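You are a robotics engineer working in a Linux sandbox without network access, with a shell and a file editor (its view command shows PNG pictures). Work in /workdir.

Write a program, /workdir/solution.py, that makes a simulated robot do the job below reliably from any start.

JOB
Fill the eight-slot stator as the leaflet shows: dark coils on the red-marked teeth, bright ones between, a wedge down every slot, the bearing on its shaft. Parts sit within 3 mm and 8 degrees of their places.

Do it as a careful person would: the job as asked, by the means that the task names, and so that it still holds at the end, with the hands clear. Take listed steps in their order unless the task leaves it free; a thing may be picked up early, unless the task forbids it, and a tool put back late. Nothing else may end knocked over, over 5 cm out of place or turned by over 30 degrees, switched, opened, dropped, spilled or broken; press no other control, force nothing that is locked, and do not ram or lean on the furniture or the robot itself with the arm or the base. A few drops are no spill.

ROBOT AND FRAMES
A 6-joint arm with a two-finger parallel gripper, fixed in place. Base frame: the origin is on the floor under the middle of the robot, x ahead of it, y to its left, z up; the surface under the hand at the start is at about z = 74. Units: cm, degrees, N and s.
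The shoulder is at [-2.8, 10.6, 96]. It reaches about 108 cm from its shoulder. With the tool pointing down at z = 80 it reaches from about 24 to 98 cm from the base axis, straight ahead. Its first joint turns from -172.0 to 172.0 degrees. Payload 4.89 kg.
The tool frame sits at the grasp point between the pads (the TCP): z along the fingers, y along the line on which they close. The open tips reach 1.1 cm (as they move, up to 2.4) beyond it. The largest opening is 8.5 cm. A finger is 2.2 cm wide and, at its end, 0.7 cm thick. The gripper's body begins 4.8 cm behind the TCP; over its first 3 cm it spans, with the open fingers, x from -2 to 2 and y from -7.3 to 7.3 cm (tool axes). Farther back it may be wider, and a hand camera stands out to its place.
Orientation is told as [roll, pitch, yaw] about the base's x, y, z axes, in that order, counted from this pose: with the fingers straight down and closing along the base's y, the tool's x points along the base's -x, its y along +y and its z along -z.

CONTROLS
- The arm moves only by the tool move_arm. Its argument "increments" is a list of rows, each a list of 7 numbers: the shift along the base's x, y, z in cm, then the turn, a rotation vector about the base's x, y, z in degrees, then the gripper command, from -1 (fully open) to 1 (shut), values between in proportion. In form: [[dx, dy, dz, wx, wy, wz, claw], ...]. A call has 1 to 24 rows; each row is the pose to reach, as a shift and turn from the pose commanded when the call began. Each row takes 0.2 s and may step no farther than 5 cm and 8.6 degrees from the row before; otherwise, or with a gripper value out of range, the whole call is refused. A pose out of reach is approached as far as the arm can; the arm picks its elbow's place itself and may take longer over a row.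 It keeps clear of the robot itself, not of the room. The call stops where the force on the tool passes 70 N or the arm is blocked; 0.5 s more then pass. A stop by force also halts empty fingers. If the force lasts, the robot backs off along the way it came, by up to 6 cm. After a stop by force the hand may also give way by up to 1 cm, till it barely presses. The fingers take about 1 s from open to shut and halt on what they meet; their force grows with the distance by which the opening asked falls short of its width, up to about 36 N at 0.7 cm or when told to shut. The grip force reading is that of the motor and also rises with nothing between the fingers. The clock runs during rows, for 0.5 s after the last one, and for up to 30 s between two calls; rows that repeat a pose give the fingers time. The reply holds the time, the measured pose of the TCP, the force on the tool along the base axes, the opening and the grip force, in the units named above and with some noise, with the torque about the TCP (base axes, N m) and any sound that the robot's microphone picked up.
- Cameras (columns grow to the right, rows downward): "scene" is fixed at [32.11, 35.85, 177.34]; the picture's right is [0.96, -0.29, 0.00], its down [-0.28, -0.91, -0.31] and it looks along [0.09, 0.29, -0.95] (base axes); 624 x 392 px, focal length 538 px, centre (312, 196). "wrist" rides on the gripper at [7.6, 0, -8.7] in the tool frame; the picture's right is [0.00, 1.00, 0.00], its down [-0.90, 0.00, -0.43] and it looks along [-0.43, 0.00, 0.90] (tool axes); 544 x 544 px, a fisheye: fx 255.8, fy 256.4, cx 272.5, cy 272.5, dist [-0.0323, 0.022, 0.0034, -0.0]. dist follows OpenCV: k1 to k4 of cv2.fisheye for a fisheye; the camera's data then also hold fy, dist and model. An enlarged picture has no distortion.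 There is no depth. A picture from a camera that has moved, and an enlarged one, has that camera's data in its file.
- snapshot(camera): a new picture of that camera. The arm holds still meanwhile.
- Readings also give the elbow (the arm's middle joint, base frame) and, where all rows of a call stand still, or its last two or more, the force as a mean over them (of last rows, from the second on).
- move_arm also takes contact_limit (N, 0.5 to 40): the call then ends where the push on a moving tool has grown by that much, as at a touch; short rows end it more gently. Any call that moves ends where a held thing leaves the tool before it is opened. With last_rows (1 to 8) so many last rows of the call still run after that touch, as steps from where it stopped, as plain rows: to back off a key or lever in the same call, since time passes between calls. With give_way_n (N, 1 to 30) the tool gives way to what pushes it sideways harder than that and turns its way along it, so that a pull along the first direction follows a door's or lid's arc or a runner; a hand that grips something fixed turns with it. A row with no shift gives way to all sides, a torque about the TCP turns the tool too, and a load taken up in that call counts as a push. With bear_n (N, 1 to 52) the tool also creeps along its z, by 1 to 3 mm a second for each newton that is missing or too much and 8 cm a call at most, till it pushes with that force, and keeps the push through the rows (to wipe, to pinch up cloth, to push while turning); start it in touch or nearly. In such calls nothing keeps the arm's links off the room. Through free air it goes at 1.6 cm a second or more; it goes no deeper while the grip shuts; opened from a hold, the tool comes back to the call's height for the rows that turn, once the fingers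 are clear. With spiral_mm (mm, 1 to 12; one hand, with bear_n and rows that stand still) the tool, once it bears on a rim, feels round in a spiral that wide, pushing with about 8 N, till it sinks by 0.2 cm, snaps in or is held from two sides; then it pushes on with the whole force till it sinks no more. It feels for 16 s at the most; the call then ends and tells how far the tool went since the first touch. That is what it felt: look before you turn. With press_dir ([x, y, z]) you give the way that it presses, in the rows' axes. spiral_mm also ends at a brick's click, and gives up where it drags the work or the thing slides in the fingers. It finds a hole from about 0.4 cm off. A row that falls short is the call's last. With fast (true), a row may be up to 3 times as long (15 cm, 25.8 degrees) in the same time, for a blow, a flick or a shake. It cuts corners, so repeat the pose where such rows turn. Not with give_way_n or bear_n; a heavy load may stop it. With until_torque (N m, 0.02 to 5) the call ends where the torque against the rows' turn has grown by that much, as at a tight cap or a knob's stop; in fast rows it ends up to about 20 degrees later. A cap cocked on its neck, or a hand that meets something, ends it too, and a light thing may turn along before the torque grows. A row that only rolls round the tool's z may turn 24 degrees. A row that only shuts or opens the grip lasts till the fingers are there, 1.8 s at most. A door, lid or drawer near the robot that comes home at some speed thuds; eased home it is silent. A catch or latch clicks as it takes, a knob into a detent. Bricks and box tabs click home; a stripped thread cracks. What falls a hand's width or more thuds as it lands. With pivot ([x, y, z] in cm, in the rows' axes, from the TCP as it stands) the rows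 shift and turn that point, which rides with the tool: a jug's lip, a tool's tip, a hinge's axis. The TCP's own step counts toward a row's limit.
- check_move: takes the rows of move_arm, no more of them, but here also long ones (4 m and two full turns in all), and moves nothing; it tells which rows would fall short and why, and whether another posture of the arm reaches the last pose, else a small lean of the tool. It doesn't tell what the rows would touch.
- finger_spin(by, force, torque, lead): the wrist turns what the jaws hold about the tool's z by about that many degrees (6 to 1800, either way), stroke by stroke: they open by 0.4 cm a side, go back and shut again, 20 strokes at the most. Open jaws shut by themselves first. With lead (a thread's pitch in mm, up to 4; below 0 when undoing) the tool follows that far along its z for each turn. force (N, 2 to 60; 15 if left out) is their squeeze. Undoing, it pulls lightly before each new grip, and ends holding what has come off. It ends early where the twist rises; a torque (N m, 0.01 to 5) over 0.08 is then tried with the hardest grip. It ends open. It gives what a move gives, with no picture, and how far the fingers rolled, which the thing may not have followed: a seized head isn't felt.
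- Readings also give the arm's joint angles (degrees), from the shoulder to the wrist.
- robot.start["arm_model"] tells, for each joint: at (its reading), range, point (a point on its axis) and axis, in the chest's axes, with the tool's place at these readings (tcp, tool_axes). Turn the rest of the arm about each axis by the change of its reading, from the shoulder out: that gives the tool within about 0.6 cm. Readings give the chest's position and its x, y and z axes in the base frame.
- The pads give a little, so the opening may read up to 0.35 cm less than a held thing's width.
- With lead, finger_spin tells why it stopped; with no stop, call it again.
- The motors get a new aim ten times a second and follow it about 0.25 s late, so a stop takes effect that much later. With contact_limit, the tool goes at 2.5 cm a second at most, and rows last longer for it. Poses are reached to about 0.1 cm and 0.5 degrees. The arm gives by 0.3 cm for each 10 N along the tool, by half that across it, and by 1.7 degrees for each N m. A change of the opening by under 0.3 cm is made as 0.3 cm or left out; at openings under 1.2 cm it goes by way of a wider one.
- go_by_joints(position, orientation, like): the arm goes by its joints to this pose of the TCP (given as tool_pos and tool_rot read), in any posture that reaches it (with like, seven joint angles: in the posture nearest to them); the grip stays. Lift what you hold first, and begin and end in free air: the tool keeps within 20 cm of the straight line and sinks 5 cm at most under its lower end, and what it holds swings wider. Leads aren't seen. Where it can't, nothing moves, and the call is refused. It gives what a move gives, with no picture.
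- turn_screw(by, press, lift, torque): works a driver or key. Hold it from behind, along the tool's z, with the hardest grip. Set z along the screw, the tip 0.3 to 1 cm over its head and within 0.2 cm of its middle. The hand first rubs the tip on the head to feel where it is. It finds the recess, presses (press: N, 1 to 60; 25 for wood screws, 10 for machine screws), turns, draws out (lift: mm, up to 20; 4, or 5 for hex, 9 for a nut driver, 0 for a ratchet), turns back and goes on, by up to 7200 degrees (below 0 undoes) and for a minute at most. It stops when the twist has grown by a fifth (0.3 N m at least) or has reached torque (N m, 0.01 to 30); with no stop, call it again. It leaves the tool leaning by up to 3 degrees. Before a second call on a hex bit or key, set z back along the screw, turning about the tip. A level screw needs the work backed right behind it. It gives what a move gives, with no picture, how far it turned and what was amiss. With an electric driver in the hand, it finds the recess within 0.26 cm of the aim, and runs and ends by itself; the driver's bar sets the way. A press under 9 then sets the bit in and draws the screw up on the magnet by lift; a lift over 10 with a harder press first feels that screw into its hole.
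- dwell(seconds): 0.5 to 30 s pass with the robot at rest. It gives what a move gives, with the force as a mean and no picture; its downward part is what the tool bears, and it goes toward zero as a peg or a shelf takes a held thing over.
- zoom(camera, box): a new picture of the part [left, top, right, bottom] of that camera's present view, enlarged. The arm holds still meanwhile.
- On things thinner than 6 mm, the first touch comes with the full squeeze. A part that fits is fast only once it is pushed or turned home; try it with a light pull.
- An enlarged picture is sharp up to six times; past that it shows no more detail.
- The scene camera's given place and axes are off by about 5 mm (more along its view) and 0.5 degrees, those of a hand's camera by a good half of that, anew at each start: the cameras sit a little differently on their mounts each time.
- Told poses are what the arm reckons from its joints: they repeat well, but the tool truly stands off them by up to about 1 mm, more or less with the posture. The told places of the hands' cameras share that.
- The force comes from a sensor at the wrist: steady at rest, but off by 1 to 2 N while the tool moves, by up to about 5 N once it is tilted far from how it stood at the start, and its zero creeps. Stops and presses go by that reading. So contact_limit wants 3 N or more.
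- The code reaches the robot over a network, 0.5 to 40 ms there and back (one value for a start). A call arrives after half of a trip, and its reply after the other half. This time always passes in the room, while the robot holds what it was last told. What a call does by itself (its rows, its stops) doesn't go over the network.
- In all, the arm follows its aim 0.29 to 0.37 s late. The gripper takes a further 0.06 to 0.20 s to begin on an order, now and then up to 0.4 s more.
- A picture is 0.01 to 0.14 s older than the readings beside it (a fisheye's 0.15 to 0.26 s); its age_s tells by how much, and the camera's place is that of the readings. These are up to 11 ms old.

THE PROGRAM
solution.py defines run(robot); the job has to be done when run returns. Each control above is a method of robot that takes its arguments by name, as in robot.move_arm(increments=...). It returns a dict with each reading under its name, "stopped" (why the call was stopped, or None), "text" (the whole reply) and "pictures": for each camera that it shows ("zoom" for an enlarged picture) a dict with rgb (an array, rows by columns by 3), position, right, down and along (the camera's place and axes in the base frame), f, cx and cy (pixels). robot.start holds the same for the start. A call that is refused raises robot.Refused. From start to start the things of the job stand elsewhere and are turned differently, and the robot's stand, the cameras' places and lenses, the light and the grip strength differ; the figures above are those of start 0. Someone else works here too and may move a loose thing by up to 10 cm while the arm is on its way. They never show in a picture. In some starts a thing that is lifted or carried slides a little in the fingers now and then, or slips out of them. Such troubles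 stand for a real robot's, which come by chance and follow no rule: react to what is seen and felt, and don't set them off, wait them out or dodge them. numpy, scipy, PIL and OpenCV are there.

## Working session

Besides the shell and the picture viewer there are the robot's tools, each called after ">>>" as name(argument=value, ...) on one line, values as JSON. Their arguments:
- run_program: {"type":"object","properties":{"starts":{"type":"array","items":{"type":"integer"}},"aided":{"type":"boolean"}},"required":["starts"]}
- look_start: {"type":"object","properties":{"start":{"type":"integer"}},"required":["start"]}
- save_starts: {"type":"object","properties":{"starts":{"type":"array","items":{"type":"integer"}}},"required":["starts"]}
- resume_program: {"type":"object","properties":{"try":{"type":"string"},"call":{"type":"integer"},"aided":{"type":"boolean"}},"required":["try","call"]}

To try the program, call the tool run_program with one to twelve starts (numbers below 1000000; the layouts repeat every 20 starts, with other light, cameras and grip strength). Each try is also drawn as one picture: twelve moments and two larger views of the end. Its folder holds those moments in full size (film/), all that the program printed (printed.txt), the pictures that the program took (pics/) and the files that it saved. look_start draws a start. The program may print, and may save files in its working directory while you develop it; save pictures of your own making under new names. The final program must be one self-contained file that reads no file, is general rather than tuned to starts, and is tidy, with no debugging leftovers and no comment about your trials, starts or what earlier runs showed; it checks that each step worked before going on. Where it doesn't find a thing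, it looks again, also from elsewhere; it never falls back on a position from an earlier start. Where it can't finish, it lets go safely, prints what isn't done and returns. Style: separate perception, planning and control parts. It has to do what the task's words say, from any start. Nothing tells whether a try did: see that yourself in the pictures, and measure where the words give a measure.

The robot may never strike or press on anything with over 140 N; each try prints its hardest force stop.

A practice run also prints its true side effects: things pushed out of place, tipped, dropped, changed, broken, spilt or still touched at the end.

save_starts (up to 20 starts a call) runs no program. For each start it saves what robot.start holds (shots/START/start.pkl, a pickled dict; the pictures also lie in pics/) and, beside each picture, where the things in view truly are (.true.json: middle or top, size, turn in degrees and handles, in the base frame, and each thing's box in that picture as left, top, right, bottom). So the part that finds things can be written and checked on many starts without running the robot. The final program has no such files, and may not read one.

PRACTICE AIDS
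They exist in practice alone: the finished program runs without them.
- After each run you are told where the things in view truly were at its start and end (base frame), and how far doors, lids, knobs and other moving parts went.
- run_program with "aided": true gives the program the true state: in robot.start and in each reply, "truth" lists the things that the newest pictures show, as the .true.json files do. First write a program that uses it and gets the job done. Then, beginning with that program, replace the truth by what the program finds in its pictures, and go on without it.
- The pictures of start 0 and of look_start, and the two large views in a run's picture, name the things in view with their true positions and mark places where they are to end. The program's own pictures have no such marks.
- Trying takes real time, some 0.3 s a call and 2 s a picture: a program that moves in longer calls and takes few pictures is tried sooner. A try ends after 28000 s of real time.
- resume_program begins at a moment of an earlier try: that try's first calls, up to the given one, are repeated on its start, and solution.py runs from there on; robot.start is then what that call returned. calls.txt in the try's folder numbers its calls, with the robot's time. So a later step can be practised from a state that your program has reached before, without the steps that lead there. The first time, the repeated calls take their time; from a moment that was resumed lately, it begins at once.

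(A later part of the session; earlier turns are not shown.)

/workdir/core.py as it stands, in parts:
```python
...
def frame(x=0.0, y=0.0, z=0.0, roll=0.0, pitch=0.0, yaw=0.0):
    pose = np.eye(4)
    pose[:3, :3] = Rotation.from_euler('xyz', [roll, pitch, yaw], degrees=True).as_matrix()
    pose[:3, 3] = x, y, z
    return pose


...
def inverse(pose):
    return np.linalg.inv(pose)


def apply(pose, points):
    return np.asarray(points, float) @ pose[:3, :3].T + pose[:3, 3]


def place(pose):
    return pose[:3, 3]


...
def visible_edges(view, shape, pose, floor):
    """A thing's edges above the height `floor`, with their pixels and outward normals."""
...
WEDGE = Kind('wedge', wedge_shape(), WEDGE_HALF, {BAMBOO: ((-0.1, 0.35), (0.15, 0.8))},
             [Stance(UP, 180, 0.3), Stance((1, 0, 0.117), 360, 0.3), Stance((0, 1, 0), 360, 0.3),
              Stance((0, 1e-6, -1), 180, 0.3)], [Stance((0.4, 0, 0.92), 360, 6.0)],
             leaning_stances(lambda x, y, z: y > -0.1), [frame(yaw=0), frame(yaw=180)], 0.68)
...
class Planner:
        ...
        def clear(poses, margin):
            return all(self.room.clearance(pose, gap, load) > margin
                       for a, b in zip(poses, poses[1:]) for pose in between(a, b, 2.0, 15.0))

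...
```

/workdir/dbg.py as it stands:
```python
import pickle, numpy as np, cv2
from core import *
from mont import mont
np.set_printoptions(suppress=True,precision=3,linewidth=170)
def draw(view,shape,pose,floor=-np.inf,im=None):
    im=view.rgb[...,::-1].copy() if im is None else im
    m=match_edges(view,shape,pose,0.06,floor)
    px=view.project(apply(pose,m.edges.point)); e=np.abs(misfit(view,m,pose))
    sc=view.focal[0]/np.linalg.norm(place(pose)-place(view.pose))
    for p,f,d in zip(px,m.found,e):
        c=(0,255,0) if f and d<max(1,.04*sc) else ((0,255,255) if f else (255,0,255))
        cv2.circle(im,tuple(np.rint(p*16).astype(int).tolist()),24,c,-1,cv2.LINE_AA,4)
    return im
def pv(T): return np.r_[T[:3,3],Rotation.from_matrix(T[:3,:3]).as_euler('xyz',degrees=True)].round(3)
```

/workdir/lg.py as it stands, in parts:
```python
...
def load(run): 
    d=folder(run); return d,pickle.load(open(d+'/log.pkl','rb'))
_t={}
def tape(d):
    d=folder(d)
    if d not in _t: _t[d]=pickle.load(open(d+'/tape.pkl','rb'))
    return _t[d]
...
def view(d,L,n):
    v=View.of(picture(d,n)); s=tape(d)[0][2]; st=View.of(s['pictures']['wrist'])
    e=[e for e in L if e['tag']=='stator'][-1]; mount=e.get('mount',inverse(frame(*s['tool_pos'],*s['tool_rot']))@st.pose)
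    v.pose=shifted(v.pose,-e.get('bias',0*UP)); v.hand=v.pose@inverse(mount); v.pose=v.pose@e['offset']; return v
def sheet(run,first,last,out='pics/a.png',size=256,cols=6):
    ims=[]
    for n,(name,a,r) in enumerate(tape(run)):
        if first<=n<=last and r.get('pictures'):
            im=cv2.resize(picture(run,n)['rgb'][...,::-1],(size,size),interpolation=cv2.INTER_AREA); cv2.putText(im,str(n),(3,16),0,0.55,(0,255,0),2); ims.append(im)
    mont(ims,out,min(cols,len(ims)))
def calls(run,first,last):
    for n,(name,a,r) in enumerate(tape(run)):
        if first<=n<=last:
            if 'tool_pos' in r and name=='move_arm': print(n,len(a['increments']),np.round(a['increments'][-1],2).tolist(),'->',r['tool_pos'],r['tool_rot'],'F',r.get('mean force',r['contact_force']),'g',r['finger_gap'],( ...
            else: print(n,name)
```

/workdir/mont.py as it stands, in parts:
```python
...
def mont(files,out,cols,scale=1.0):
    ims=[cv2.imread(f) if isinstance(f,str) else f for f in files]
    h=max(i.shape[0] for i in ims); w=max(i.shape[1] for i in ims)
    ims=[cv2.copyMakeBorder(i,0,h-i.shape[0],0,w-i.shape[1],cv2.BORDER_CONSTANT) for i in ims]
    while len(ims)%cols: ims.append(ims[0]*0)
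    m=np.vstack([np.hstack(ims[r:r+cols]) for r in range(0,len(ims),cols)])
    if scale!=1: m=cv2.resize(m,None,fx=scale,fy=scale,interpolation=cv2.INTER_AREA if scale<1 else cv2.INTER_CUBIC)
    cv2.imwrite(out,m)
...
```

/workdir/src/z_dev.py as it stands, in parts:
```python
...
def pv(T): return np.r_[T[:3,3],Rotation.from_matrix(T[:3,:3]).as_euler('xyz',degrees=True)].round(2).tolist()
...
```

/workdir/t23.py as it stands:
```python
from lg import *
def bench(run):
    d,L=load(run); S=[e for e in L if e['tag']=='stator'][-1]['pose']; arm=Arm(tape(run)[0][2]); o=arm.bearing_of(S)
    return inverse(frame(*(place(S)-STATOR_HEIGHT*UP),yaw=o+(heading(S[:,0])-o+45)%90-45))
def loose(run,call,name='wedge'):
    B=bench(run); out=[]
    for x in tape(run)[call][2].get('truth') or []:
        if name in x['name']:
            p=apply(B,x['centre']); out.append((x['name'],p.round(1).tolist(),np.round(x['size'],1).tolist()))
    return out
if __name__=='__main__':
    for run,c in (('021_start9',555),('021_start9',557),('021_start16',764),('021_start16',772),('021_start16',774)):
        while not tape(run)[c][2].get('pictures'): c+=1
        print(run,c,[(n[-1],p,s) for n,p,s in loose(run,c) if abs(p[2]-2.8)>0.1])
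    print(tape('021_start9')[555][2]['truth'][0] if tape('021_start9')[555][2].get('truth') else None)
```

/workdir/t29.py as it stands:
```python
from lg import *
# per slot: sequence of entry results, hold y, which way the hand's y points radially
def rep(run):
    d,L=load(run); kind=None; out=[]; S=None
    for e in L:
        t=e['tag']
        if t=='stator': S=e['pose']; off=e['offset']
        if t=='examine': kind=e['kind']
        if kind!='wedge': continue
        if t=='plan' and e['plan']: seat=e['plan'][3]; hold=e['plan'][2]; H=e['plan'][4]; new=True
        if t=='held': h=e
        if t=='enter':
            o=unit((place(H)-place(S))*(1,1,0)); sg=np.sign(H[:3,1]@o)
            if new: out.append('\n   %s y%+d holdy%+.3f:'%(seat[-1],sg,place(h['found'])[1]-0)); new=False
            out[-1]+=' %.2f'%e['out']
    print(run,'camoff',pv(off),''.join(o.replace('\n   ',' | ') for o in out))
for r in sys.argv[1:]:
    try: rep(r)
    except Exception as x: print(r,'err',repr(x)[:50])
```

```bash
cd /workdir; python3 t29.py 023_start2 023_start11 023_start14 023_start17 023_start4 023_start8 023_start10 023_start15 | sed 's/holdy//g; s/camoff \[[^]]*\]//; s/ y[+-]1 [+-]0\.[0-9]*//g' | cut -c1-300; python3 rep2.py 023_start4 we 480 | cut -c1-150; python3 - <<'EOF'
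from lg import *
sheet('023_start4',700,800)
EOF
```

```text
023_start2   | 1: 1.40 | 8: 1.35 | 2: 1.47 | 7: 1.40 | 4: 1.40 | 5: 1.44 | 3: 1.45 | 6: 1.49
023_start11   | 1: 1.42 | 8: 1.34 | 2: 1.46 | 7: 1.43 | 4: 1.44 | 5: 1.44 | 3: 1.48 | 6: 1.44
023_start14   | 1: 1.49 | 8: 1.46 | 2: 1.42 | 7: 1.40 | 4: 1.43 | 5: 1.41 | 3: 1.55 | 6: 1.55
023_start17   | 1: 1.45 | 8: 1.49 | 2: 1.34 | 7: 1.54 | 5: 1.66 | 4: 1.54 | 3: 1.44 | 6: 1.50
023_start4   | 1: 1.42 | 8: 1.39 | 2: 1.52 | 7: 1.41 | 4: 1.44 | 5: 1.45 | 3: 1.45
023_start8   | 1: 1.52 | 8: 1.62 | 2: 1.47 | 7: 1.43 | 4: 1.63 | 5: 1.33 | 3: 1.47 | 6: 1.47
023_start10   | 1: 1.40 | 8: 1.44 | 2: 1.43 | 7: 1.41 | 5: 1.61 | 4: 1.61 | 3: 1.50 | 6: 1.48
023_start15   | 1: 1.42 | 8: 1.50 | 2: 1.46 | 7: 1.43 | 4: 1.42 | 5: 1.38 | 3: 1.45 | 6: 1.41


519 we(-1.4 -31.0 2.7 up009) 1.00 e0.2 >slot7 a1 l0/0 g0.29 slid dn0.8
542 we(-15.8 -6.2 0.1 up090) 0.90 e0.1 >tab a0 l46/44 g3.84 dn0.7
560 we(-16.7 -3.0 0.0 up090) 0.94 e0.2 >tab a0 l46/44 g3.84 dn0.8
578 we(-16.4 -4.5 1.6 up009) 0.94 e0.1 >slot7 a1 l0/0 g0.29 in1.4 f0.0..
715 we(5.6 -26.0 2.8 up009) 0.99 e0.1 >slot3 a1 l0/1 g0.29 LOST722 s5
731 we(-7.9 0.4 0.1 up090) 0.83 e0.1
735 we(-8.0 0.4 0.1 up090) 0.82 e0.1 >tab a2 l69/22 ASTRAY ASTRAY.
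789 we(-7.9 0.4 0.0 up090) 0.86 e0.1 >tab a2 l38/52 g3.2 slid dn0.5
807 we(-16.4 -4.7 1.8 up901) 0.96 e0.1 >tab a1 l38/45 MISS0.5
816 we(-16.4 -4.6 1.8 up901) 0.99 e0.1 NOPLAN ROOM DRAG s2
832 we(-15.8 -6.6 0.1 up090) 0.89 e0.1
836 we(-15.7 -6.6 0.1 up090) 0.88 e0.1 >tab a2 l46/44 g3.2 slid dn0.4
855 we(-16.4 -4.7 1.8 up901) 0.99 e0.1 >tab a1 l38/45 MISS0.4 ROOM DRAG s3
876 we(-15.7 -6.6 0.1 up090) 0.88 e0.1
880 we(-15.7 -6.6 0.1 up090) 0.92 e0.1 >tab a2 l46/44 g3.2 dn0.4
899 we(-16.3 -4.7 1.8 up901) 0.97 e0.1 >tab a1 l38/45 MISS0.4 ROOM DRAG s3
920 we(-15.7 -6.8 0.2 up090) 0.90 e0.1
924 we(-15.8 -6.8 0.1 up090) 0.87 e0.0 >tab a2 l46/44 g3.2 slid dn0.5
943 we(-16.3 -4.6 1.8 up901) 0.98 e0.1 >tab a1 l38/45 MISS0.5 ROOM DRAG s2
964 we(-15.9 -6.7 0.1 up090) 0.94 e0.1
968 we(-15.9 -6.7 0.2 up090) 0.85 e0.1 >tab a2 l46/44 g3.2 dn0.4
987 we(-16.4 -4.6 1.8 up901) 0.97 e0.1 >tab a1 l38/45 g0.29 LOST993 s2
1002 we(-15.4 -4.4 1.9 up901) 1.00 e0.1
1006 we(-15.3 -4.4 1.8 up901) 0.99 e0.1 >tab a1 l38/45 MISS2.4
1013 we(-15.4 -4.4 1.8 up901) 0.97 e0.1 NOPLAN ROOM DRAG s3
1027 we(-15.9 -2.6 0.1 up090) 0.92 e0.0
1031 we(-15.9 -2.5 0.1 up090) 0.93 e0.0 >tab a2 l46/44 g3.2 dn0.5
1049 we(-16.3 -4.6 1.7 up901) 0.98 e0.1 >tab a1 l38/45 MISS0.7 ROOM DRAG s2
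1070 we(-15.7 -6.6 0.1 up090) 0.93 e0.1
1074 we(-15.7 -6.6 0.1 up090) 0.87 e0.1 >tab a2 l46/44 g3.2 dn0.4
1093 we(-16.3 -4.6 1.8 up901) 0.97 e0.1 >tab a1 l38/45 MISS0.6 ROOM DRAG s2
1114 we(-15.7 -6.7 0.1 up090) 0.92 e0.1
1118 we(-15.7 -6.7 0.2 up090) 0.84 e0.1 >tab a2 l46/44 g3.2 slid dn0.4
```

View /workdir/pics/a.png

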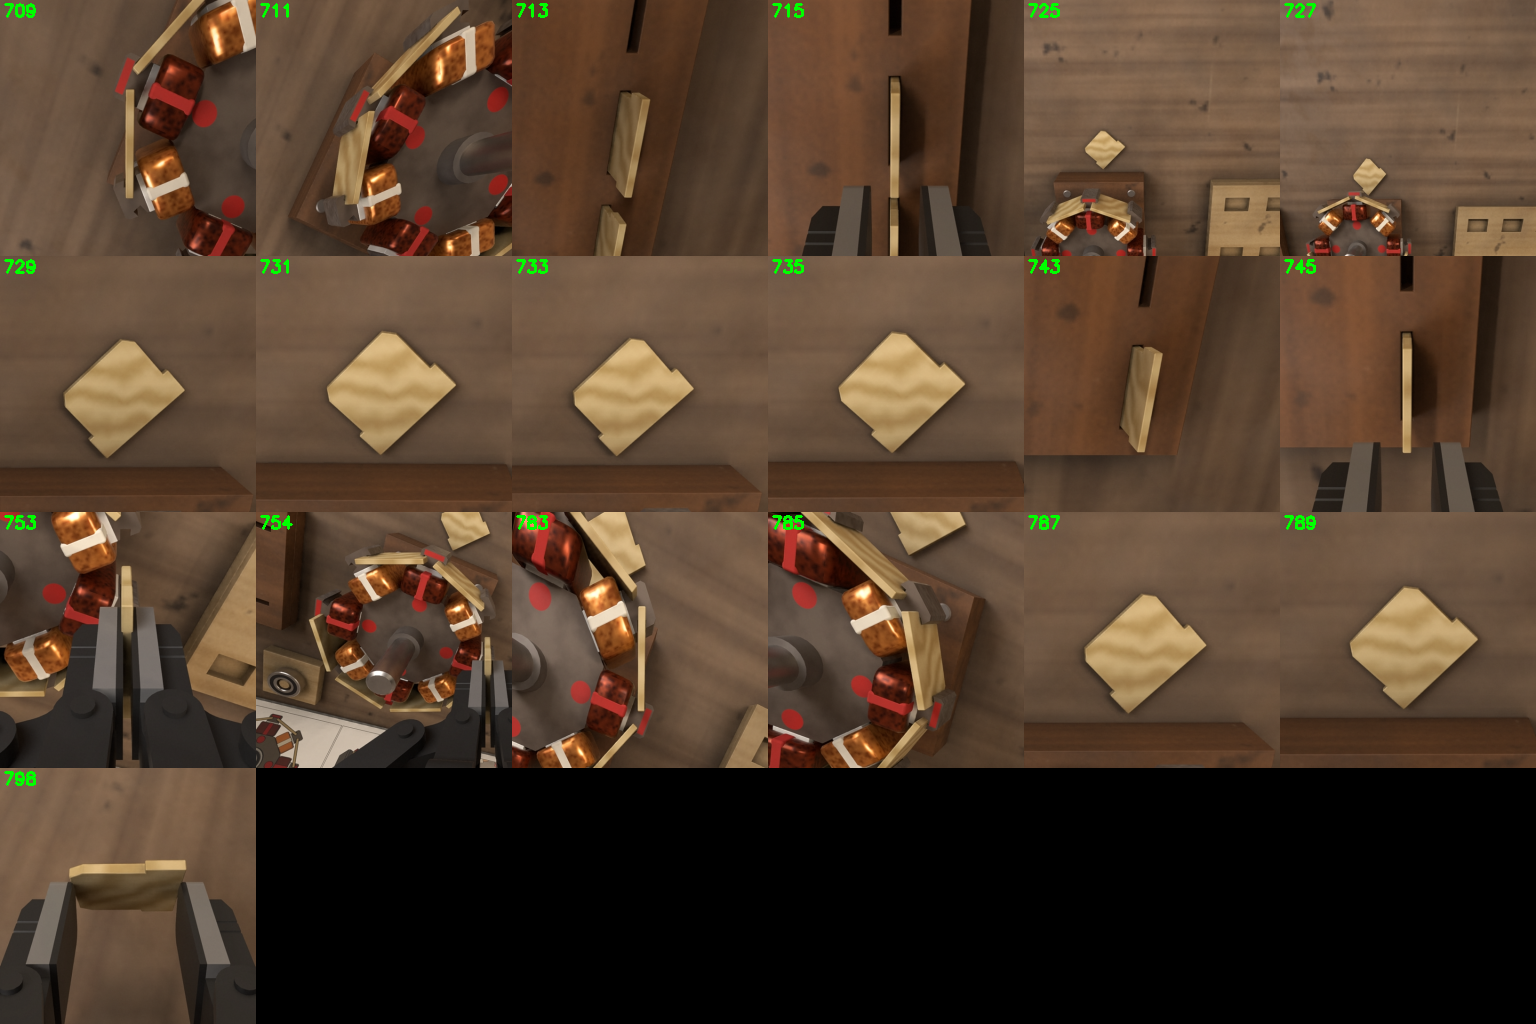

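```bash
cd /workdir; python3 - <<'EOF'
from t23 import *
run='023_start4'
calls(run,736,741); print(tape(run)[737][2]['text'][-400:]); print()
calls(run,808,813); print(tape(run)[811][2]['text'][-700:])
for c in (812,860,904,948,1054): 
    for k in range(c-3,c+1):
        r=tape(run)[k][2]
        if r.get('stopped'): print(k,r['stopped'][:90],r['contact_force'],r['moment'],r['joint angles'])
for c in (711,725,743,754,785,800,1136-8):
    while not tape(run)[c][2].get('pictures'): c+=1
    print(c,[(p) for n,p,s in loose(run,c) if p[2]>8])
d,L=load(run)
for e in L:
    if e['tag']=='seating' and e['kind']=='wedge': print(e['call'],e['seat'],pv(e['off'])[:3],round(e['s'],2))
EOF
```

```text
736 21 [-4.3, -0.33, 0.0, -66.12, -11.69, 102.37, 0.01] -> [25.61, 47.69, 87.98] [2.1, 57.3, 159.0] F [0.7, 0.7, 1.0] g 4.22  
737 9 [-0.86, -0.07, -9.21, -0.94, -11.56, 22.85, 0.01] -> [25.11, 47.6, 87.98] [0.3, 64.4, 171.4] F [0.7, 0.8, 1.0] g 4.22  
738 3 [0.34, 0.03, 2.0, 5.29, 1.7, -7.9, 0.01] -> [25.45, 47.66, 89.95] [-9.6, 61.1, 154.8] F [0.4, 0.5, 0.7] g 4.22  
739 17 [-0.68, -0.03, -11.22, -5.54, -6.73, 16.82, 0.01] -> [25.18, 47.65, 97.97] [-5.6, 63.9, 165.0] F [0.8, 0.9, 0.6] g 4.22  
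740 1 [0.09, -0.01, -0.66, 0.9, 0.62, -2.26, 0.01] -> [25.28, 47.62, 97.36] [-7.5, 63.3, 161.1] F [0.6, 0.7, 1.3] g 4.22  
741 21 [20.51, -11.78, -0.0, 47.97, 11.92, -125.6, 0.7] -> [45.73, 35.84, 97.31] [-1.2, 24.1, 33.9] F [-0.1, -0.1, 0.3] g 1.31  
 4.22
grasp_force: 0.0
joint angles: [77.5, 31.2, 0.0, 122.5, 160.8, 154.2, -98.0]
elbow: [10.09, 21.61, 132.4]
out of reach, approached as far as the arm can: row 3 (row 3: the arm would meet the robot's body; short by 0.1 cm and 4.0 degrees)
joints allow a turn about the tool's z of: [140.0, 0.0]
chest position: [-0.0, -0.01, 95.98]
chest axes: [[1.0, 0.0, 0.0], [0.0, 1.0, 0.0], [0.0, 0.0, 1.0]]

808 8 [1.63, 2.78, -0.33, -30.13, 23.51, 14.92, 0.7] -> [29.34, 40.94, 83.59] [0.2, 37.8, 60.3] F [0.22, -0.51, 1.16] g 1.28  
809 9 [-1.22, -2.13, -3.19, -0.2, 0.05, 0.05, 0.7] -> [28.17, 38.87, 80.41] [0.2, 37.8, 60.3] F [0.3, -0.2, 1.2] g 1.28  
810 6 [0.0, -0.0, -1.5, -0.0, 0.0, -0.0, 0.7] -> [28.11, 38.86, 79.36] [0.2, 37.5, 60.3] F [0.2, -1.0, 0.8] g 1.28 stopped in row 6: the force on the tool changed by as much a 
811 2 [-0.0, 0.0, 1.04, -0.0, 0.0, 0.0, 0.7] -> [28.13, 38.86, 80.39] [0.2, 37.8, 60.3] F [0.7, -0.6, 0.3] g 1.28  
812 2 [1.23, 2.13, 3.15, -0.0, 0.0, -0.0, 0.7] -> [29.3, 40.93, 83.54] [0.3, 38.1, 60.4] F [0.0, -0.1, 0.2] g 1.28  
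813 8 [4.48, -6.63, 2.59, 30.17, -23.29, -14.95, -0.18] -> [33.84, 34.35, 86.09] [-0.3, 0.0, 44.6] F [-0.42, 0.2, 0.19] g 4.99  
time_s: 1237.1
tool_pos: [28.13, 38.86, 80.39]
tool_rot: [0.2, 37.8, 60.3]
contact_force: [0.7, -0.6, 0.3]
moment: [0.17, 0.07, -0.07]
finger_gap: 1.28
grasp_force: 0.0
joint angles: [47.2, 30.6, 0.0, 103.0, 96.5, 97.8, -10.4]
elbow: [20.2, 16.4, 132.58]
joints allow a turn about the tool's z of: [180.0, -160.0]
chest position: [-0.0, -0.01, 95.98]
chest axes: [[1.0, 0.0, 0.0], [0.0, 1.0, 0.0], [0.0, 0.0, 1.0]]
810 stopped in row 6: the force on the tool changed by as much as was asked; the commanded pos [0.2, -1.0, 0.8] [0.17, 0.03, -0.04] [47.2, 31.5, 0.0, 103.5, 98.2, 97.7, -10.5]
858 stopped in row 7: the force on the tool changed by as much as was asked; the commanded pos [0.2, -0.4, 1.5] [0.17, -0.03, -0.03] [47.4, 31.5, 0.0, 103.5, 98.1, 98.1, -10.3]
902 stopped in row 6: the force on the tool changed by as much as was asked; the commanded pos [-0.3, -1.9, 1.3] [0.27, -0.05, -0.02] [47.3, 31.5, 0.0, 103.5, 98.2, 97.7, -10.4]
946 stopped in row 6: the force on the tool changed by as much as was asked; the commanded pos [-0.1, -1.6, 1.0] [0.25, -0.01, -0.03] [47.6, 31.5, 0.0, 103.4, 98.2, 98.2, -10.3]
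1052 stopped in row 6: the force on the tool changed by as much as was asked; the commanded pos [0.9, -0.5, 1.5] [0.22, 0.03, -0.08] [47.3, 31.6, 0.0, 103.1, 97.6, 97.8, -10.4]
711 [[5.1, 2.2, 8.9], [5.1, -2.0, 8.9], [2.1, 5.1, 8.9], [2.2, -5.1, 8.9], [-5.0, 2.0, 8.9], [-4.9, -2.0, 8.9]]
725 [[5.1, 2.2, 8.9], [5.1, -2.0, 8.9], [2.1, 5.1, 8.9], [2.2, -5.1, 8.9], [-5.0, 2.0, 8.9], [-4.9, -2.0, 8.9]]
743 [[5.1, 2.2, 8.9], [5.1, -2.0, 8.9], [2.1, 5.1, 8.9], [2.2, -5.1, 8.9], [-5.0, 2.0, 8.9], [-4.9, -2.0, 8.9]]
754 [[5.1, 2.2, 8.9], [5.1, -2.0, 8.9], [2.1, 5.1, 8.9], [2.2, -5.1, 8.9], [-5.0, 2.0, 8.9], [-4.9, -2.0, 8.9], [-2.0, 5.1, 13.7]]
785 [[5.1, 2.2, 8.9], [5.1, -2.0, 8.9], [2.1, 5.1, 8.9], [2.3, -4.8, 10.1], [-5.0, 2.2, 8.9], [-5.0, -2.0, 8.9], [-2.1, 5.1, 8.9]]
805 [[5.1, 2.2, 8.9], [5.1, -2.0, 8.9], [2.1, 5.1, 8.9], [2.3, -4.8, 10.1], [-5.0, 2.2, 8.9], [-5.0, -2.0, 8.9], [-2.1, 5.1, 8.9]]
1128 [[5.1, 2.2, 8.9], [5.1, -2.0, 8.9], [2.1, 5.1, 8.9], [2.3, -4.8, 10.1], [-5.0, 2.2, 8.9], [-4.9, -2.0, 8.9], [-2.1, 5.1, 8.9]]
425 slot 1 [0.054 0.019 0.007] 0.87
471 slot 8 [-0.005 -0.002 -0.042] 0.8
515 slot 2 [-0.008  0.013 -0.021] 0.97
619 slot 7 [ 0.012 -0.034  0.027] 0.97
664 slot 4 [ 0.083 -0.03  -0.065] 0.98
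711 slot 5 [0.078 0.064 0.016] 0.98
785 slot 3 [ 0.067 -0.051 -0.039] 0.99
```

View /workdir/runs/023_start4/film.png

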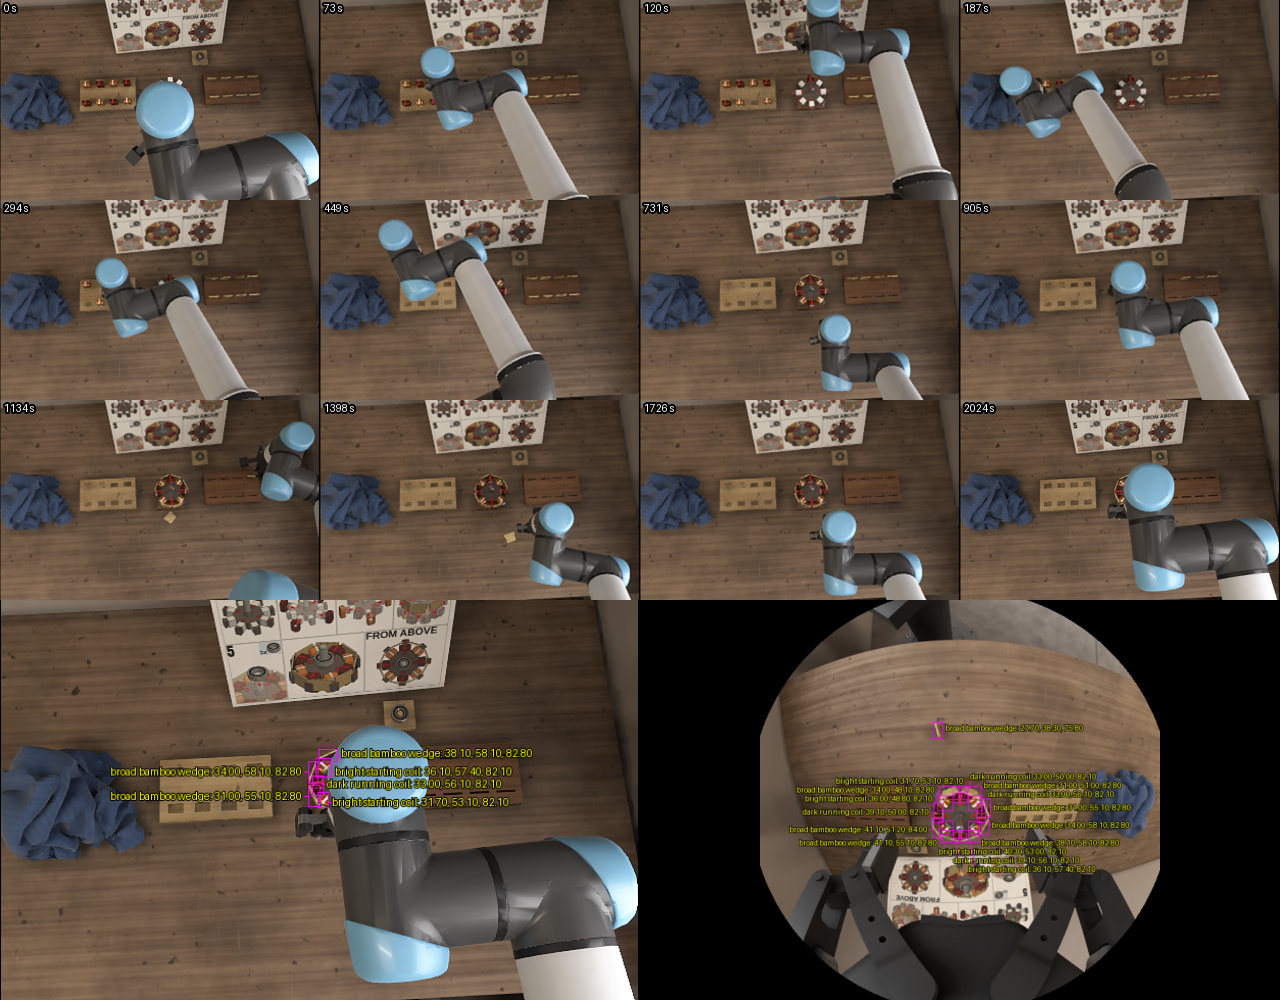

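```bash
cd /workdir; python3 - <<'EOF'
from t23 import *
run='023_start4'; T=tape(run)
for n in range(755,786):
    name,a,r=T[n]
    if name=='move_arm': print(n,len(a['increments']),r['tool_pos'],r['tool_rot'],'F',r.get('mean force',r['contact_force']),'g',r['finger_gap'],(r['stopped'] or '')[:20],r.get('sound') or '')
d,L=load(run); S=[e for e in L if e['tag']=='stator'][-1]['pose']
for e in L:
    if e['tag']=='stays' and e['seen']>0.35: S=S@e['off']
    if e['tag']=='refit' and e['off'] is not None and e['s']>0.35: S=S@e['off']
print(pv(S))
r=T[810][2]; H=frame(*r['tool_pos'],*r['tool_rot'])
pts=[]
for k in range(8):
    for y in(-0.6,0.6): pts.append(('tooth',apply(S@frame(yaw=45*k),(6.28,y,0))))
    for y in(-1.9,0,1.9): pts.append(('wedge',apply(S@frame(yaw=45*k+22.5),(5.58,y,1.1))))
pts.append(('shaft',apply(S,(0,0,5.2))))
for n,p in pts:
    q=apply(inverse(H),p)
    if np.hypot(q[0],q[1])<7.5 or q[0]<5.5: print(n,q.round(2))
EOF
```

```text
755 3 [31.06, 55.13, 89.01] [0.0, 0.8, 66.8] F [-0.84, -0.04, 0.61] g 0.29  
756 1 [31.14, 55.1, 88.42] [0.0, 0.8, 66.8] F [-1.2, 0.2, 0.9] g 0.29  
757 1 [31.13, 55.07, 88.17] [0.0, 0.8, 66.8] F [-0.8, 0.2, 0.7] g 0.29  
758 1 [31.12, 55.05, 87.95] [0.0, 0.8, 66.8] F [-1.0, -0.4, 0.8] g 0.29  
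759 1 [31.13, 55.08, 87.74] [0.0, 0.8, 66.8] F [-0.8, 0.4, 0.7] g 0.29  
760 1 [31.13, 55.06, 87.54] [0.0, 0.8, 66.8] F [-0.7, 0.1, 1.0] g 0.29  
761 1 [31.12, 55.07, 87.28] [0.0, 0.8, 66.8] F [-0.6, -0.1, 0.7] g 0.29  
762 1 [31.1, 55.09, 87.08] [0.0, 0.8, 66.8] F [-1.4, 0.8, 0.9] g 0.29  
763 1 [31.07, 55.07, 86.89] [0.1, 0.8, 66.8] F [-1.8, 0.2, 0.5] g 0.29  
764 1 [31.08, 55.08, 86.65] [0.0, 0.8, 66.8] F [-0.9, -0.2, 1.5] g 0.29  
765 2 [31.06, 55.07, 86.7] [0.4, 0.6, 66.8] F [-1.31, -0.25, 2.07] g 1.28  
766 4 [31.03, 55.07, 89.85] [0.4, 0.6, 66.8] F [-0.4, 0.1, 0.3] g 1.28  
767 3 [31.11, 55.09, 89.95] [0.2, 0.2, 67.3] F [-0.74, -0.1, 0.1] g 0.0  
768 5 [31.08, 55.1, 88.46] [0.0, -0.3, 67.3] F [-0.6, -0.2, 0.5] g 0.0  
769 1 [31.11, 55.07, 88.25] [0.0, -0.3, 67.3] F [-0.6, 0.1, 0.9] g 0.0  
770 1 [31.07, 55.09, 88.07] [0.0, -0.3, 67.3] F [-0.8, -0.1, 0.3] g 0.0  
771 1 [31.05, 55.08, 87.85] [0.0, -0.3, 67.3] F [-0.5, 0.0, 0.6] g 0.0  
772 1 [31.07, 55.09, 87.65] [0.0, -0.3, 67.3] F [-0.5, 0.0, 0.5] g 0.0  
773 1 [31.06, 55.1, 87.47] [0.0, -0.3, 67.3] F [-0.8, 0.3, 0.3] g 0.0  
774 1 [31.07, 55.08, 87.19] [0.0, -0.3, 67.3] F [-0.7, 0.0, 0.1] g 0.0  
775 1 [31.07, 55.09, 86.98] [0.0, -0.3, 67.3] F [-0.6, 0.1, 0.4] g 0.0  
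776 1 [31.06, 55.1, 86.89] [0.0, -0.3, 67.3] F [-0.9, -0.1, 0.6] g 0.0  
777 1 [31.07, 55.07, 86.77] [0.0, -0.3, 67.3] F [-0.9, -0.3, 0.5] g 0.0  
778 1 [31.07, 55.07, 86.75] [0.0, -0.3, 67.3] F [-1.1, 0.2, 2.5] g 0.0  
779 1 [31.07, 55.07, 86.74] [0.0, -0.3, 67.3] F [-1.4, -0.5, 5.2] g 0.0  
780 1 [31.07, 55.08, 86.73] [0.0, -0.3, 67.3] F [-1.8, -0.7, 7.7] g 0.0  
781 5 [31.05, 55.09, 91.04] [0.0, -0.3, 67.3] F [-0.7, 0.0, 0.4] g 0.0  
782 5 [34.78, 63.99, 93.08] [-0.1, -0.2, 67.3] F [-0.71, 0.17, 0.43] g 6.05  
784 4 [26.82, 62.92, 93.19] [-0.1, -0.2, 67.3] F [-1.14, -0.24, 0.27] g 6.05  
[36.082 52.989 83.249 -0.     0.    44.79 ]
wedge [ 6.35  3.55 11.15]
wedge [ 5.42  2.05 10.44]
tooth [5.83 2.37 9.37]
tooth [5.57 1.21 9.18]
wedge [ 5.26  1.32 10.32]
wedge [ 5.44 -0.57 10.46]
wedge [ 5.62 -2.45 10.61]
tooth [ 5.93 -2.46  9.46]
tooth [ 6.4  -3.5   9.83]
wedge [ 5.92 -3.11 10.84]
shaft [ 7.34  0.14 17.09]
```

```bash
cd /workdir; python3 - <<'EOF'
from t23 import *
run='023_start4'; T=tape(run)
S=frame(36.082,52.989,83.249,yaw=44.79)
pts=[]
for k in range(8):
    for y in(-0.6,0.6): pts.append(('tooth',apply(S@frame(yaw=45*k),(6.28,y,0))))
    for y in(-1.9,0,1.9): pts.append(('wedge',apply(S@frame(yaw=45*k+22.5),(5.58,y,1.1))))
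for a in range(0,360,20): pts.append(('shaft',apply(S@frame(yaw=a),(0.75,0,5.2))))
for c in list(range(856,860))+list(range(989,994))+list(range(1007,1011))+list(range(1050,1053)):
    r=T[c][2]
    if 'tool_pos' not in r or r['tool_pos'][2]>82: continue
    H=frame(*r['tool_pos'],*r['tool_rot']); best={}
    for n,p in pts:
        q=apply(inverse(H),p)
        if n not in best or np.hypot(*q[:2])<np.hypot(*best[n][:2]): best[n]=q.round(1)
    print(c,r['tool_pos'],r['contact_force'],r['moment'],r['finger_gap'],(r['stopped'] or '')[:22],{k:v.tolist() for k,v in best.items()})
EOF
ls runs/023_start4/film; python3 - <<'EOF'
import cv2,glob
fs=sorted(glob.glob('/workdir/runs/023_start4/film/*'))
print(cv2.imread(fs[0]).shape)
EOF
```

```text
857 [28.09, 38.79, 80.35] [0.4, 0.0, 0.9] [0.12, 0.01, -0.01] 1.28  {'tooth': [6.1, 1.1, 8.5], 'wedge': [5.8, 1.2, 9.7], 'shaft': [7.2, 0.2, 16.0]}
858 [28.09, 38.79, 79.32] [0.2, -0.4, 1.5] [0.17, -0.03, -0.03] 1.28 stopped in row 7: the  {'tooth': [5.6, 1.2, 9.3], 'wedge': [5.3, 1.3, 10.4], 'shaft': [6.7, 0.2, 16.7]}
859 [28.11, 38.79, 80.34] [0.2, -0.2, 0.7] [0.12, -0.02, -0.02] 1.28  {'tooth': [6.1, 1.2, 8.5], 'wedge': [5.8, 1.3, 9.7], 'shaft': [7.2, 0.2, 16.0]}
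989 [28.06, 38.78, 80.39] [1.0, 0.2, 1.5] [0.17, 0.05, -0.07] 1.28  {'tooth': [6.2, 1.1, 8.5], 'wedge': [5.9, 1.2, 9.6], 'shaft': [7.3, -0.1, 15.9]}
990 [28.07, 38.76, 79.13] [1.2, 0.1, 1.2] [0.14, 0.08, -0.07] 1.28 stopped in row 7: the  {'tooth': [5.6, 1.1, 9.4], 'wedge': [5.3, 1.2, 10.6], 'shaft': [6.8, -0.1, 16.8]}
991 [28.06, 38.76, 79.14] [0.3, -0.5, 2.1] [0.28, -0.03, -0.01] 0.29  {'tooth': [5.5, 1.1, 9.4], 'wedge': [5.2, 1.2, 10.6], 'shaft': [6.7, -0.1, 16.9]}
992 [28.09, 38.78, 80.42] [0.8, -0.4, 0.2] [0.13, 0.06, -0.08] 0.29  {'tooth': [6.3, 1.1, 8.4], 'wedge': [5.9, 1.2, 9.6], 'shaft': [7.4, -0.1, 15.9]}
1008 [29.0, 40.27, 81.08] [1.3, -0.1, 1.3] [0.18, 0.09, -0.11] 1.31 stopped in row 9: the  {'tooth': [5.2, 1.5, 6.8], 'wedge': [5.1, -0.3, 8.1], 'shaft': [6.3, 0.5, 14.3]}
1051 [28.2, 38.89, 80.35] [0.5, 0.0, 1.2] [0.16, -0.01, -0.03] 1.28  {'tooth': [6.1, 1.3, 8.4], 'wedge': [5.7, 1.4, 9.5], 'shaft': [7.2, 0.1, 15.9]}
1052 [28.16, 38.87, 79.48] [0.9, -0.5, 1.5] [0.22, 0.03, -0.08] 1.28 stopped in row 6: the  {'tooth': [5.6, 1.2, 9.1], 'wedge': [5.3, 1.3, 10.2], 'shaft': [6.7, 0.1, 16.6]}
00_0s.png
01_73s.png
02_120s.png
03_187s.png
04_294s.png
05_449s.png
06_731s.png
07_905s.png
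08_1134s.png
09_1398s.png
10_1726s.png
11_2024s.png
(400, 640, 3)
```

```bash
cd /workdir; python3 - <<'EOF'
from t23 import *
run='023_start4'; T=tape(run); B=bench(run)
for c in (471,753,754,783,785,787,805,830,1126,1128):
    while not T[c][2].get('pictures'): c+=1
    for x in T[c][2]['truth']:
        if 'wedge' in x['name'] and np.linalg.norm(apply(B,x['centre'])[:2]-(2.2,-5))<1: print(c,T[c][2].get('time_s'),x['centre'],x['yaw'],x['tilt'],x['foot_top_z'])
print([ (n,T[n][2]['time_s']) for n in (755,765,780,781,782,784)])
EOF
cat > t35.py <<'EOF'
from lg import *
import glob
# how near the stator has come to the hand's axis without any touch
best={}
for d in sorted(glob.glob('runs/02[0-3]_*')):
    d,L=load(d); T=tape(d); ev=[e for e in L if e['tag']=='stator']
    if not ev: continue
    S=ev[-1]['pose']; pts=[apply(S@frame(yaw=45*k),(6.28,y,0)) for k in range(8) for y in(-.6,.6)]+[apply(S@frame(yaw=a),(0.75,0,z)) for a in range(0,360,45) for z in(5.2,4,3)]
    lf=[e for e in L if e['tag']=='survey'][0]['leaflet']
    for n,(name,a,r) in enumerate(T):
        if name!='move_arm' or r['stopped']: continue
        q=apply(inverse(frame(*r['tool_pos'],*r['tool_rot'])),pts)
        for x,y,z in q[(q[:,2]>7.8)&(q[:,2]<24)]:
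            sec='+x' if x>abs(y) else '-x' if -x>abs(y) else 'y'
            k=(sec,int(z//2*2)); rr=np.hypot(x,y)
            if rr<best.get(k,(99,))[0]: best[k]=(round(rr,1),d[5:],n)
    sys.modules['lg']._t.clear()
for k in sorted(best): print(k,best[k])
EOF
python3 t35.py
```

```text
753 None [41.2, 50.9, 82.8] 158.0 0 [81.2, 84.4]
754 None [41.2, 50.9, 82.8] 158.0 0 [81.2, 84.4]
783 None [41.1, 51.2, 84.0] 158.0 18 [81.9, 86.1]
785 None [41.1, 51.2, 84.0] 158.0 18 [81.9, 86.1]
787 None [41.1, 51.2, 84.0] 158.0 18 [81.9, 86.1]
805 None [41.1, 51.2, 84.0] 158.0 18 [81.9, 86.1]
830 None [41.1, 51.2, 84.0] 158.0 18 [81.9, 86.1]
1128 None [41.1, 51.2, 84.0] 158.0 18 [81.9, 86.1]
1128 None [41.1, 51.2, 84.0] 158.0 18 [81.9, 86.1]
[(755, 1152.2), (765, 1161.7), (780, 1177.1), (781, 1178.8), (782, 1180.5), (784, 1182.1)]
('+x', 6) (np.float64(7.3), '022_start6', 1525)
('+x', 8) (np.float64(5.3), '022_start16', 716)
('+x', 10) (np.float64(6.3), '022_start3', 2162)
('+x', 12) (np.float64(7.2), '023_start4', 944)
('+x', 14) (np.float64(7.1), '022_start3', 1511)
('+x', 16) (np.float64(6.1), '022_start3', 1509)
('+x', 18) (np.float64(7.4), '022_start3', 2161)
('+x', 20) (np.float64(10.4), '022_start9', 1465)
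('+x', 22) (np.float64(11.8), '022_start9', 1468)
('-x', 6) (np.float64(10.3), '022_start6', 1493)
('-x', 8) (np.float64(8.8), '022_start13', 1166)
('-x', 10) (np.float64(8.8), '022_start13', 1166)
('-x', 12) (np.float64(11.9), '021_start3', 65)
('-x', 14) (np.float64(14.0), '022_start3', 368)
('-x', 16) (np.float64(14.1), '022_start3', 368)
('-x', 18) (np.float64(15.8), '022_start3', 368)
('-x', 20) (np.float64(16.6), '022_start3', 368)
('-x', 22) (np.float64(19.6), '022_start3', 368)
('y', 6) (np.float64(9.1), '022_start6', 62)
('y', 8) (np.float64(8.0), '022_start13', 1206)
('y', 10) (np.float64(8.7), '022_start6', 443)
('y', 12) (np.float64(9.0), '021_start9', 442)
('y', 14) (np.float64(9.4), '022_start13', 1206)
('y', 16) (np.float64(9.1), '022_start13', 1206)
('y', 18) (np.float64(15.9), '022_start1', 689)
('y', 20) (np.float64(15.8), '022_start1', 689)
('y', 22) (np.float64(26.3), '022_start1', 1150)
```

```bash
cd /workdir; cat > t36.py <<'EOF'
from lg import *
ims=[]
for run in sys.argv[1:]:
    d,L=load(run); T=tape(run)
    for e in L:
        t=e['tag']
        if t=='plan' and e['plan']: pl=e['plan']
        if t=='holdfit': hf=e
        if t=='held' and e['kind']=='wedge' and pl[1]==1 and pl[3]:
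            H=frame(*e['reply']['tool_pos'],*e['reply']['tool_rot']); W=H@e['hold']
            tr=min((x for x in e['truth'] if 'wedge' in x['name']),key=lambda x:np.linalg.norm(np.array(x['centre'])-place(W)))
            if e['slid'] or hf['moved'][1]>hf['kept'][1]+0.07 or tr['tilt']>2:
                print(run[2:],e['call'],'SLID' if e['slid'] else 'kept','tilt',tr['tilt'],'off',np.round((np.array(tr['centre'])-place(W))@H[:3,:3],2),'kept',round(hf['kept'][1],2),'mv',round(hf['moved'][1],2),np.array(pv(hf['moved'][0]@inverse(e['hold'])))[4].round(0),(place(hf['moved'][0])-place(e['hold'])).round(2))
                if e['slid']:
                    v=view(d,L,e['call']); im=v.rgb[...,::-1].copy()
                    for P,c in((hf['kept'][0],(0,255,0)),(hf['moved'][0],(255,0,255))):
                        ed,px,nm=visible_edges(v,WEDGE.shape,v.hand@P,-np.inf)
                        for x,y in px: cv2.circle(im,(int(x),int(y)),0,c,-1)
                    h,w=im.shape[:2]; im=cv2.resize(im[int(h*.1):int(h*.7),int(w*.38):int(w*.64)],None,fx=2,fy=2,interpolation=cv2.INTER_CUBIC); im=cv2.resize(im,(280,650)); cv2.putText(im,run[2:]+' '+str(e['call']),(3,16),0,0.55,(0,255,0),2); ims.append(im)
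    sys.modules['lg']._t.clear()
mont(ims[:6],'pics/a.png',6)
EOF
python3 t36.py $(ls runs | grep '^023') 022_start1 022_start9 022_start16 022_start13 022_start6
```

```text
3_start11 484 SLID tilt 0 off [-0.07 -0.04  0.16] kept 0.59 mv 0.73 -18.0 [-0.56 -0.02  0.74]
3_start14 666 kept tilt 0 off [0.08 0.05 0.16] kept 0.61 mv 0.7 -11.0 [-0.19  0.08  0.46]
3_start17 440 kept tilt 0 off [0.08 0.01 0.13] kept 0.66 mv 0.74 -15.0 [-0.29  0.04  0.48]
3_start17 621 kept tilt 0 off [0.13 0.06 0.01] kept 0.67 mv 0.75 -12.0 [-0.06  0.04  0.18]
3_start17 682 kept tilt 0 off [0.03 0.04 0.01] kept 0.67 mv 0.75 -11.0 [-0.19  0.05  0.22]
3_start4 527 SLID tilt 0 off [ 0.01  0.05 -0.16] kept 0.65 mv 0.78 -11.0 [-0.28 -0.04 -0.01]
3_start4 586 kept tilt 0 off [0.   0.02 0.13] kept 0.73 mv 0.8 -1.0 [ 0.13 -0.02 -0.1 ]
2_start1 755 SLID tilt 0 off [ 0.09 -0.04  0.17] kept 0.62 mv 0.74 -12.0 [-0.05  0.06  0.14]
2_start1 758 SLID tilt 0 off [ 0.21 -0.05  0.2 ] kept 0.58 mv 0.73 -12.0 [-0.05  0.05  0.15]
2_start1 1207 kept tilt 0 off [0.19 0.   0.22] kept 0.63 mv 0.72 -20.0 [-0.42  0.05  0.59]
2_start9 462 SLID tilt 0 off [ 0.25 -0.    0.09] kept 0.66 mv 0.78 -0.0 [ 0.29 -0.02 -0.05]
2_start9 465 SLID tilt 0 off [0.13 0.08 0.07] kept 0.49 mv 0.73 -26.0 [ 0.99 -0.05  0.83]
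2_start9 486 kept tilt 0 off [-0.08 -0.03  0.09] kept 0.76 mv 0.84 -17.0 [-0.52 -0.03  0.48]
2_start16 618 kept tilt 0 off [ 0.06 -0.05  0.07] kept 0.62 mv 0.71 -1.0 [ 0.15  0.01 -0.15]
2_start16 632 kept tilt 0 off [0.1  0.01 0.05] kept 0.67 mv 0.75 -1.0 [ 0.15  0.   -0.15]
2_start16 636 kept tilt 0 off [ 0.05 -0.1  -0.02] kept 0.66 mv 0.78 -14.0 [-0.21 -0.    0.23]
2_start16 738 SLID tilt 0 off [-0.25 -0.05  0.09] kept 0.44 mv 0.75 -1.0 [-0.16  0.04 -0.12]
2_start16 742 SLID tilt 0 off [-0.21  0.03  0.03] kept 0.42 mv 0.67 -11.0 [-0.16  0.03 -0.39]
2_start16 840 SLID tilt 0 off [0.21 0.01 0.2 ] kept 0.35 mv 0.65 -0.0 [ 0.3   0.04 -0.01]
2_start16 956 SLID tilt 0 off [-0.17  0.    0.01] kept 0.68 mv 0.82 -19.0 [ 0.01  0.06 -1.  ]
2_start16 959 SLID tilt 0 off [-0.13 -0.03 -0.03] kept 0.51 mv 0.63 -26.0 [ 0.55  0.04 -0.55]
2_start16 1034 SLID tilt 0 off [-0.32 -0.04  0.15] kept 0.55 mv 0.75 -18.0 [-0.15  0.04 -0.92]
2_start16 1037 SLID tilt 0 off [-0.32 -0.03  0.16] kept 0.44 mv 0.63 -12.0 [-0.09  0.02 -0.78]
2_start16 1431 kept tilt 0 off [0.13 0.03 0.08] kept 0.55 mv 0.64 -32.0 [0.84 0.03 0.87]
2_start13 914 kept tilt 0 off [0.   0.04 0.18] kept 0.58 mv 0.7 -19.0 [-0.48 -0.04  0.7 ]
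2_start13 1072 SLID tilt 2 off [0.16 0.08 0.09] kept 0.51 mv 0.81 -30.0 [ 0.91 -0.08 -0.52]
2_start6 935 kept tilt 0 off [ 0.06  0.   -0.02] kept 0.67 mv 0.76 -19.0 [-0.43 -0.01  0.58]
```

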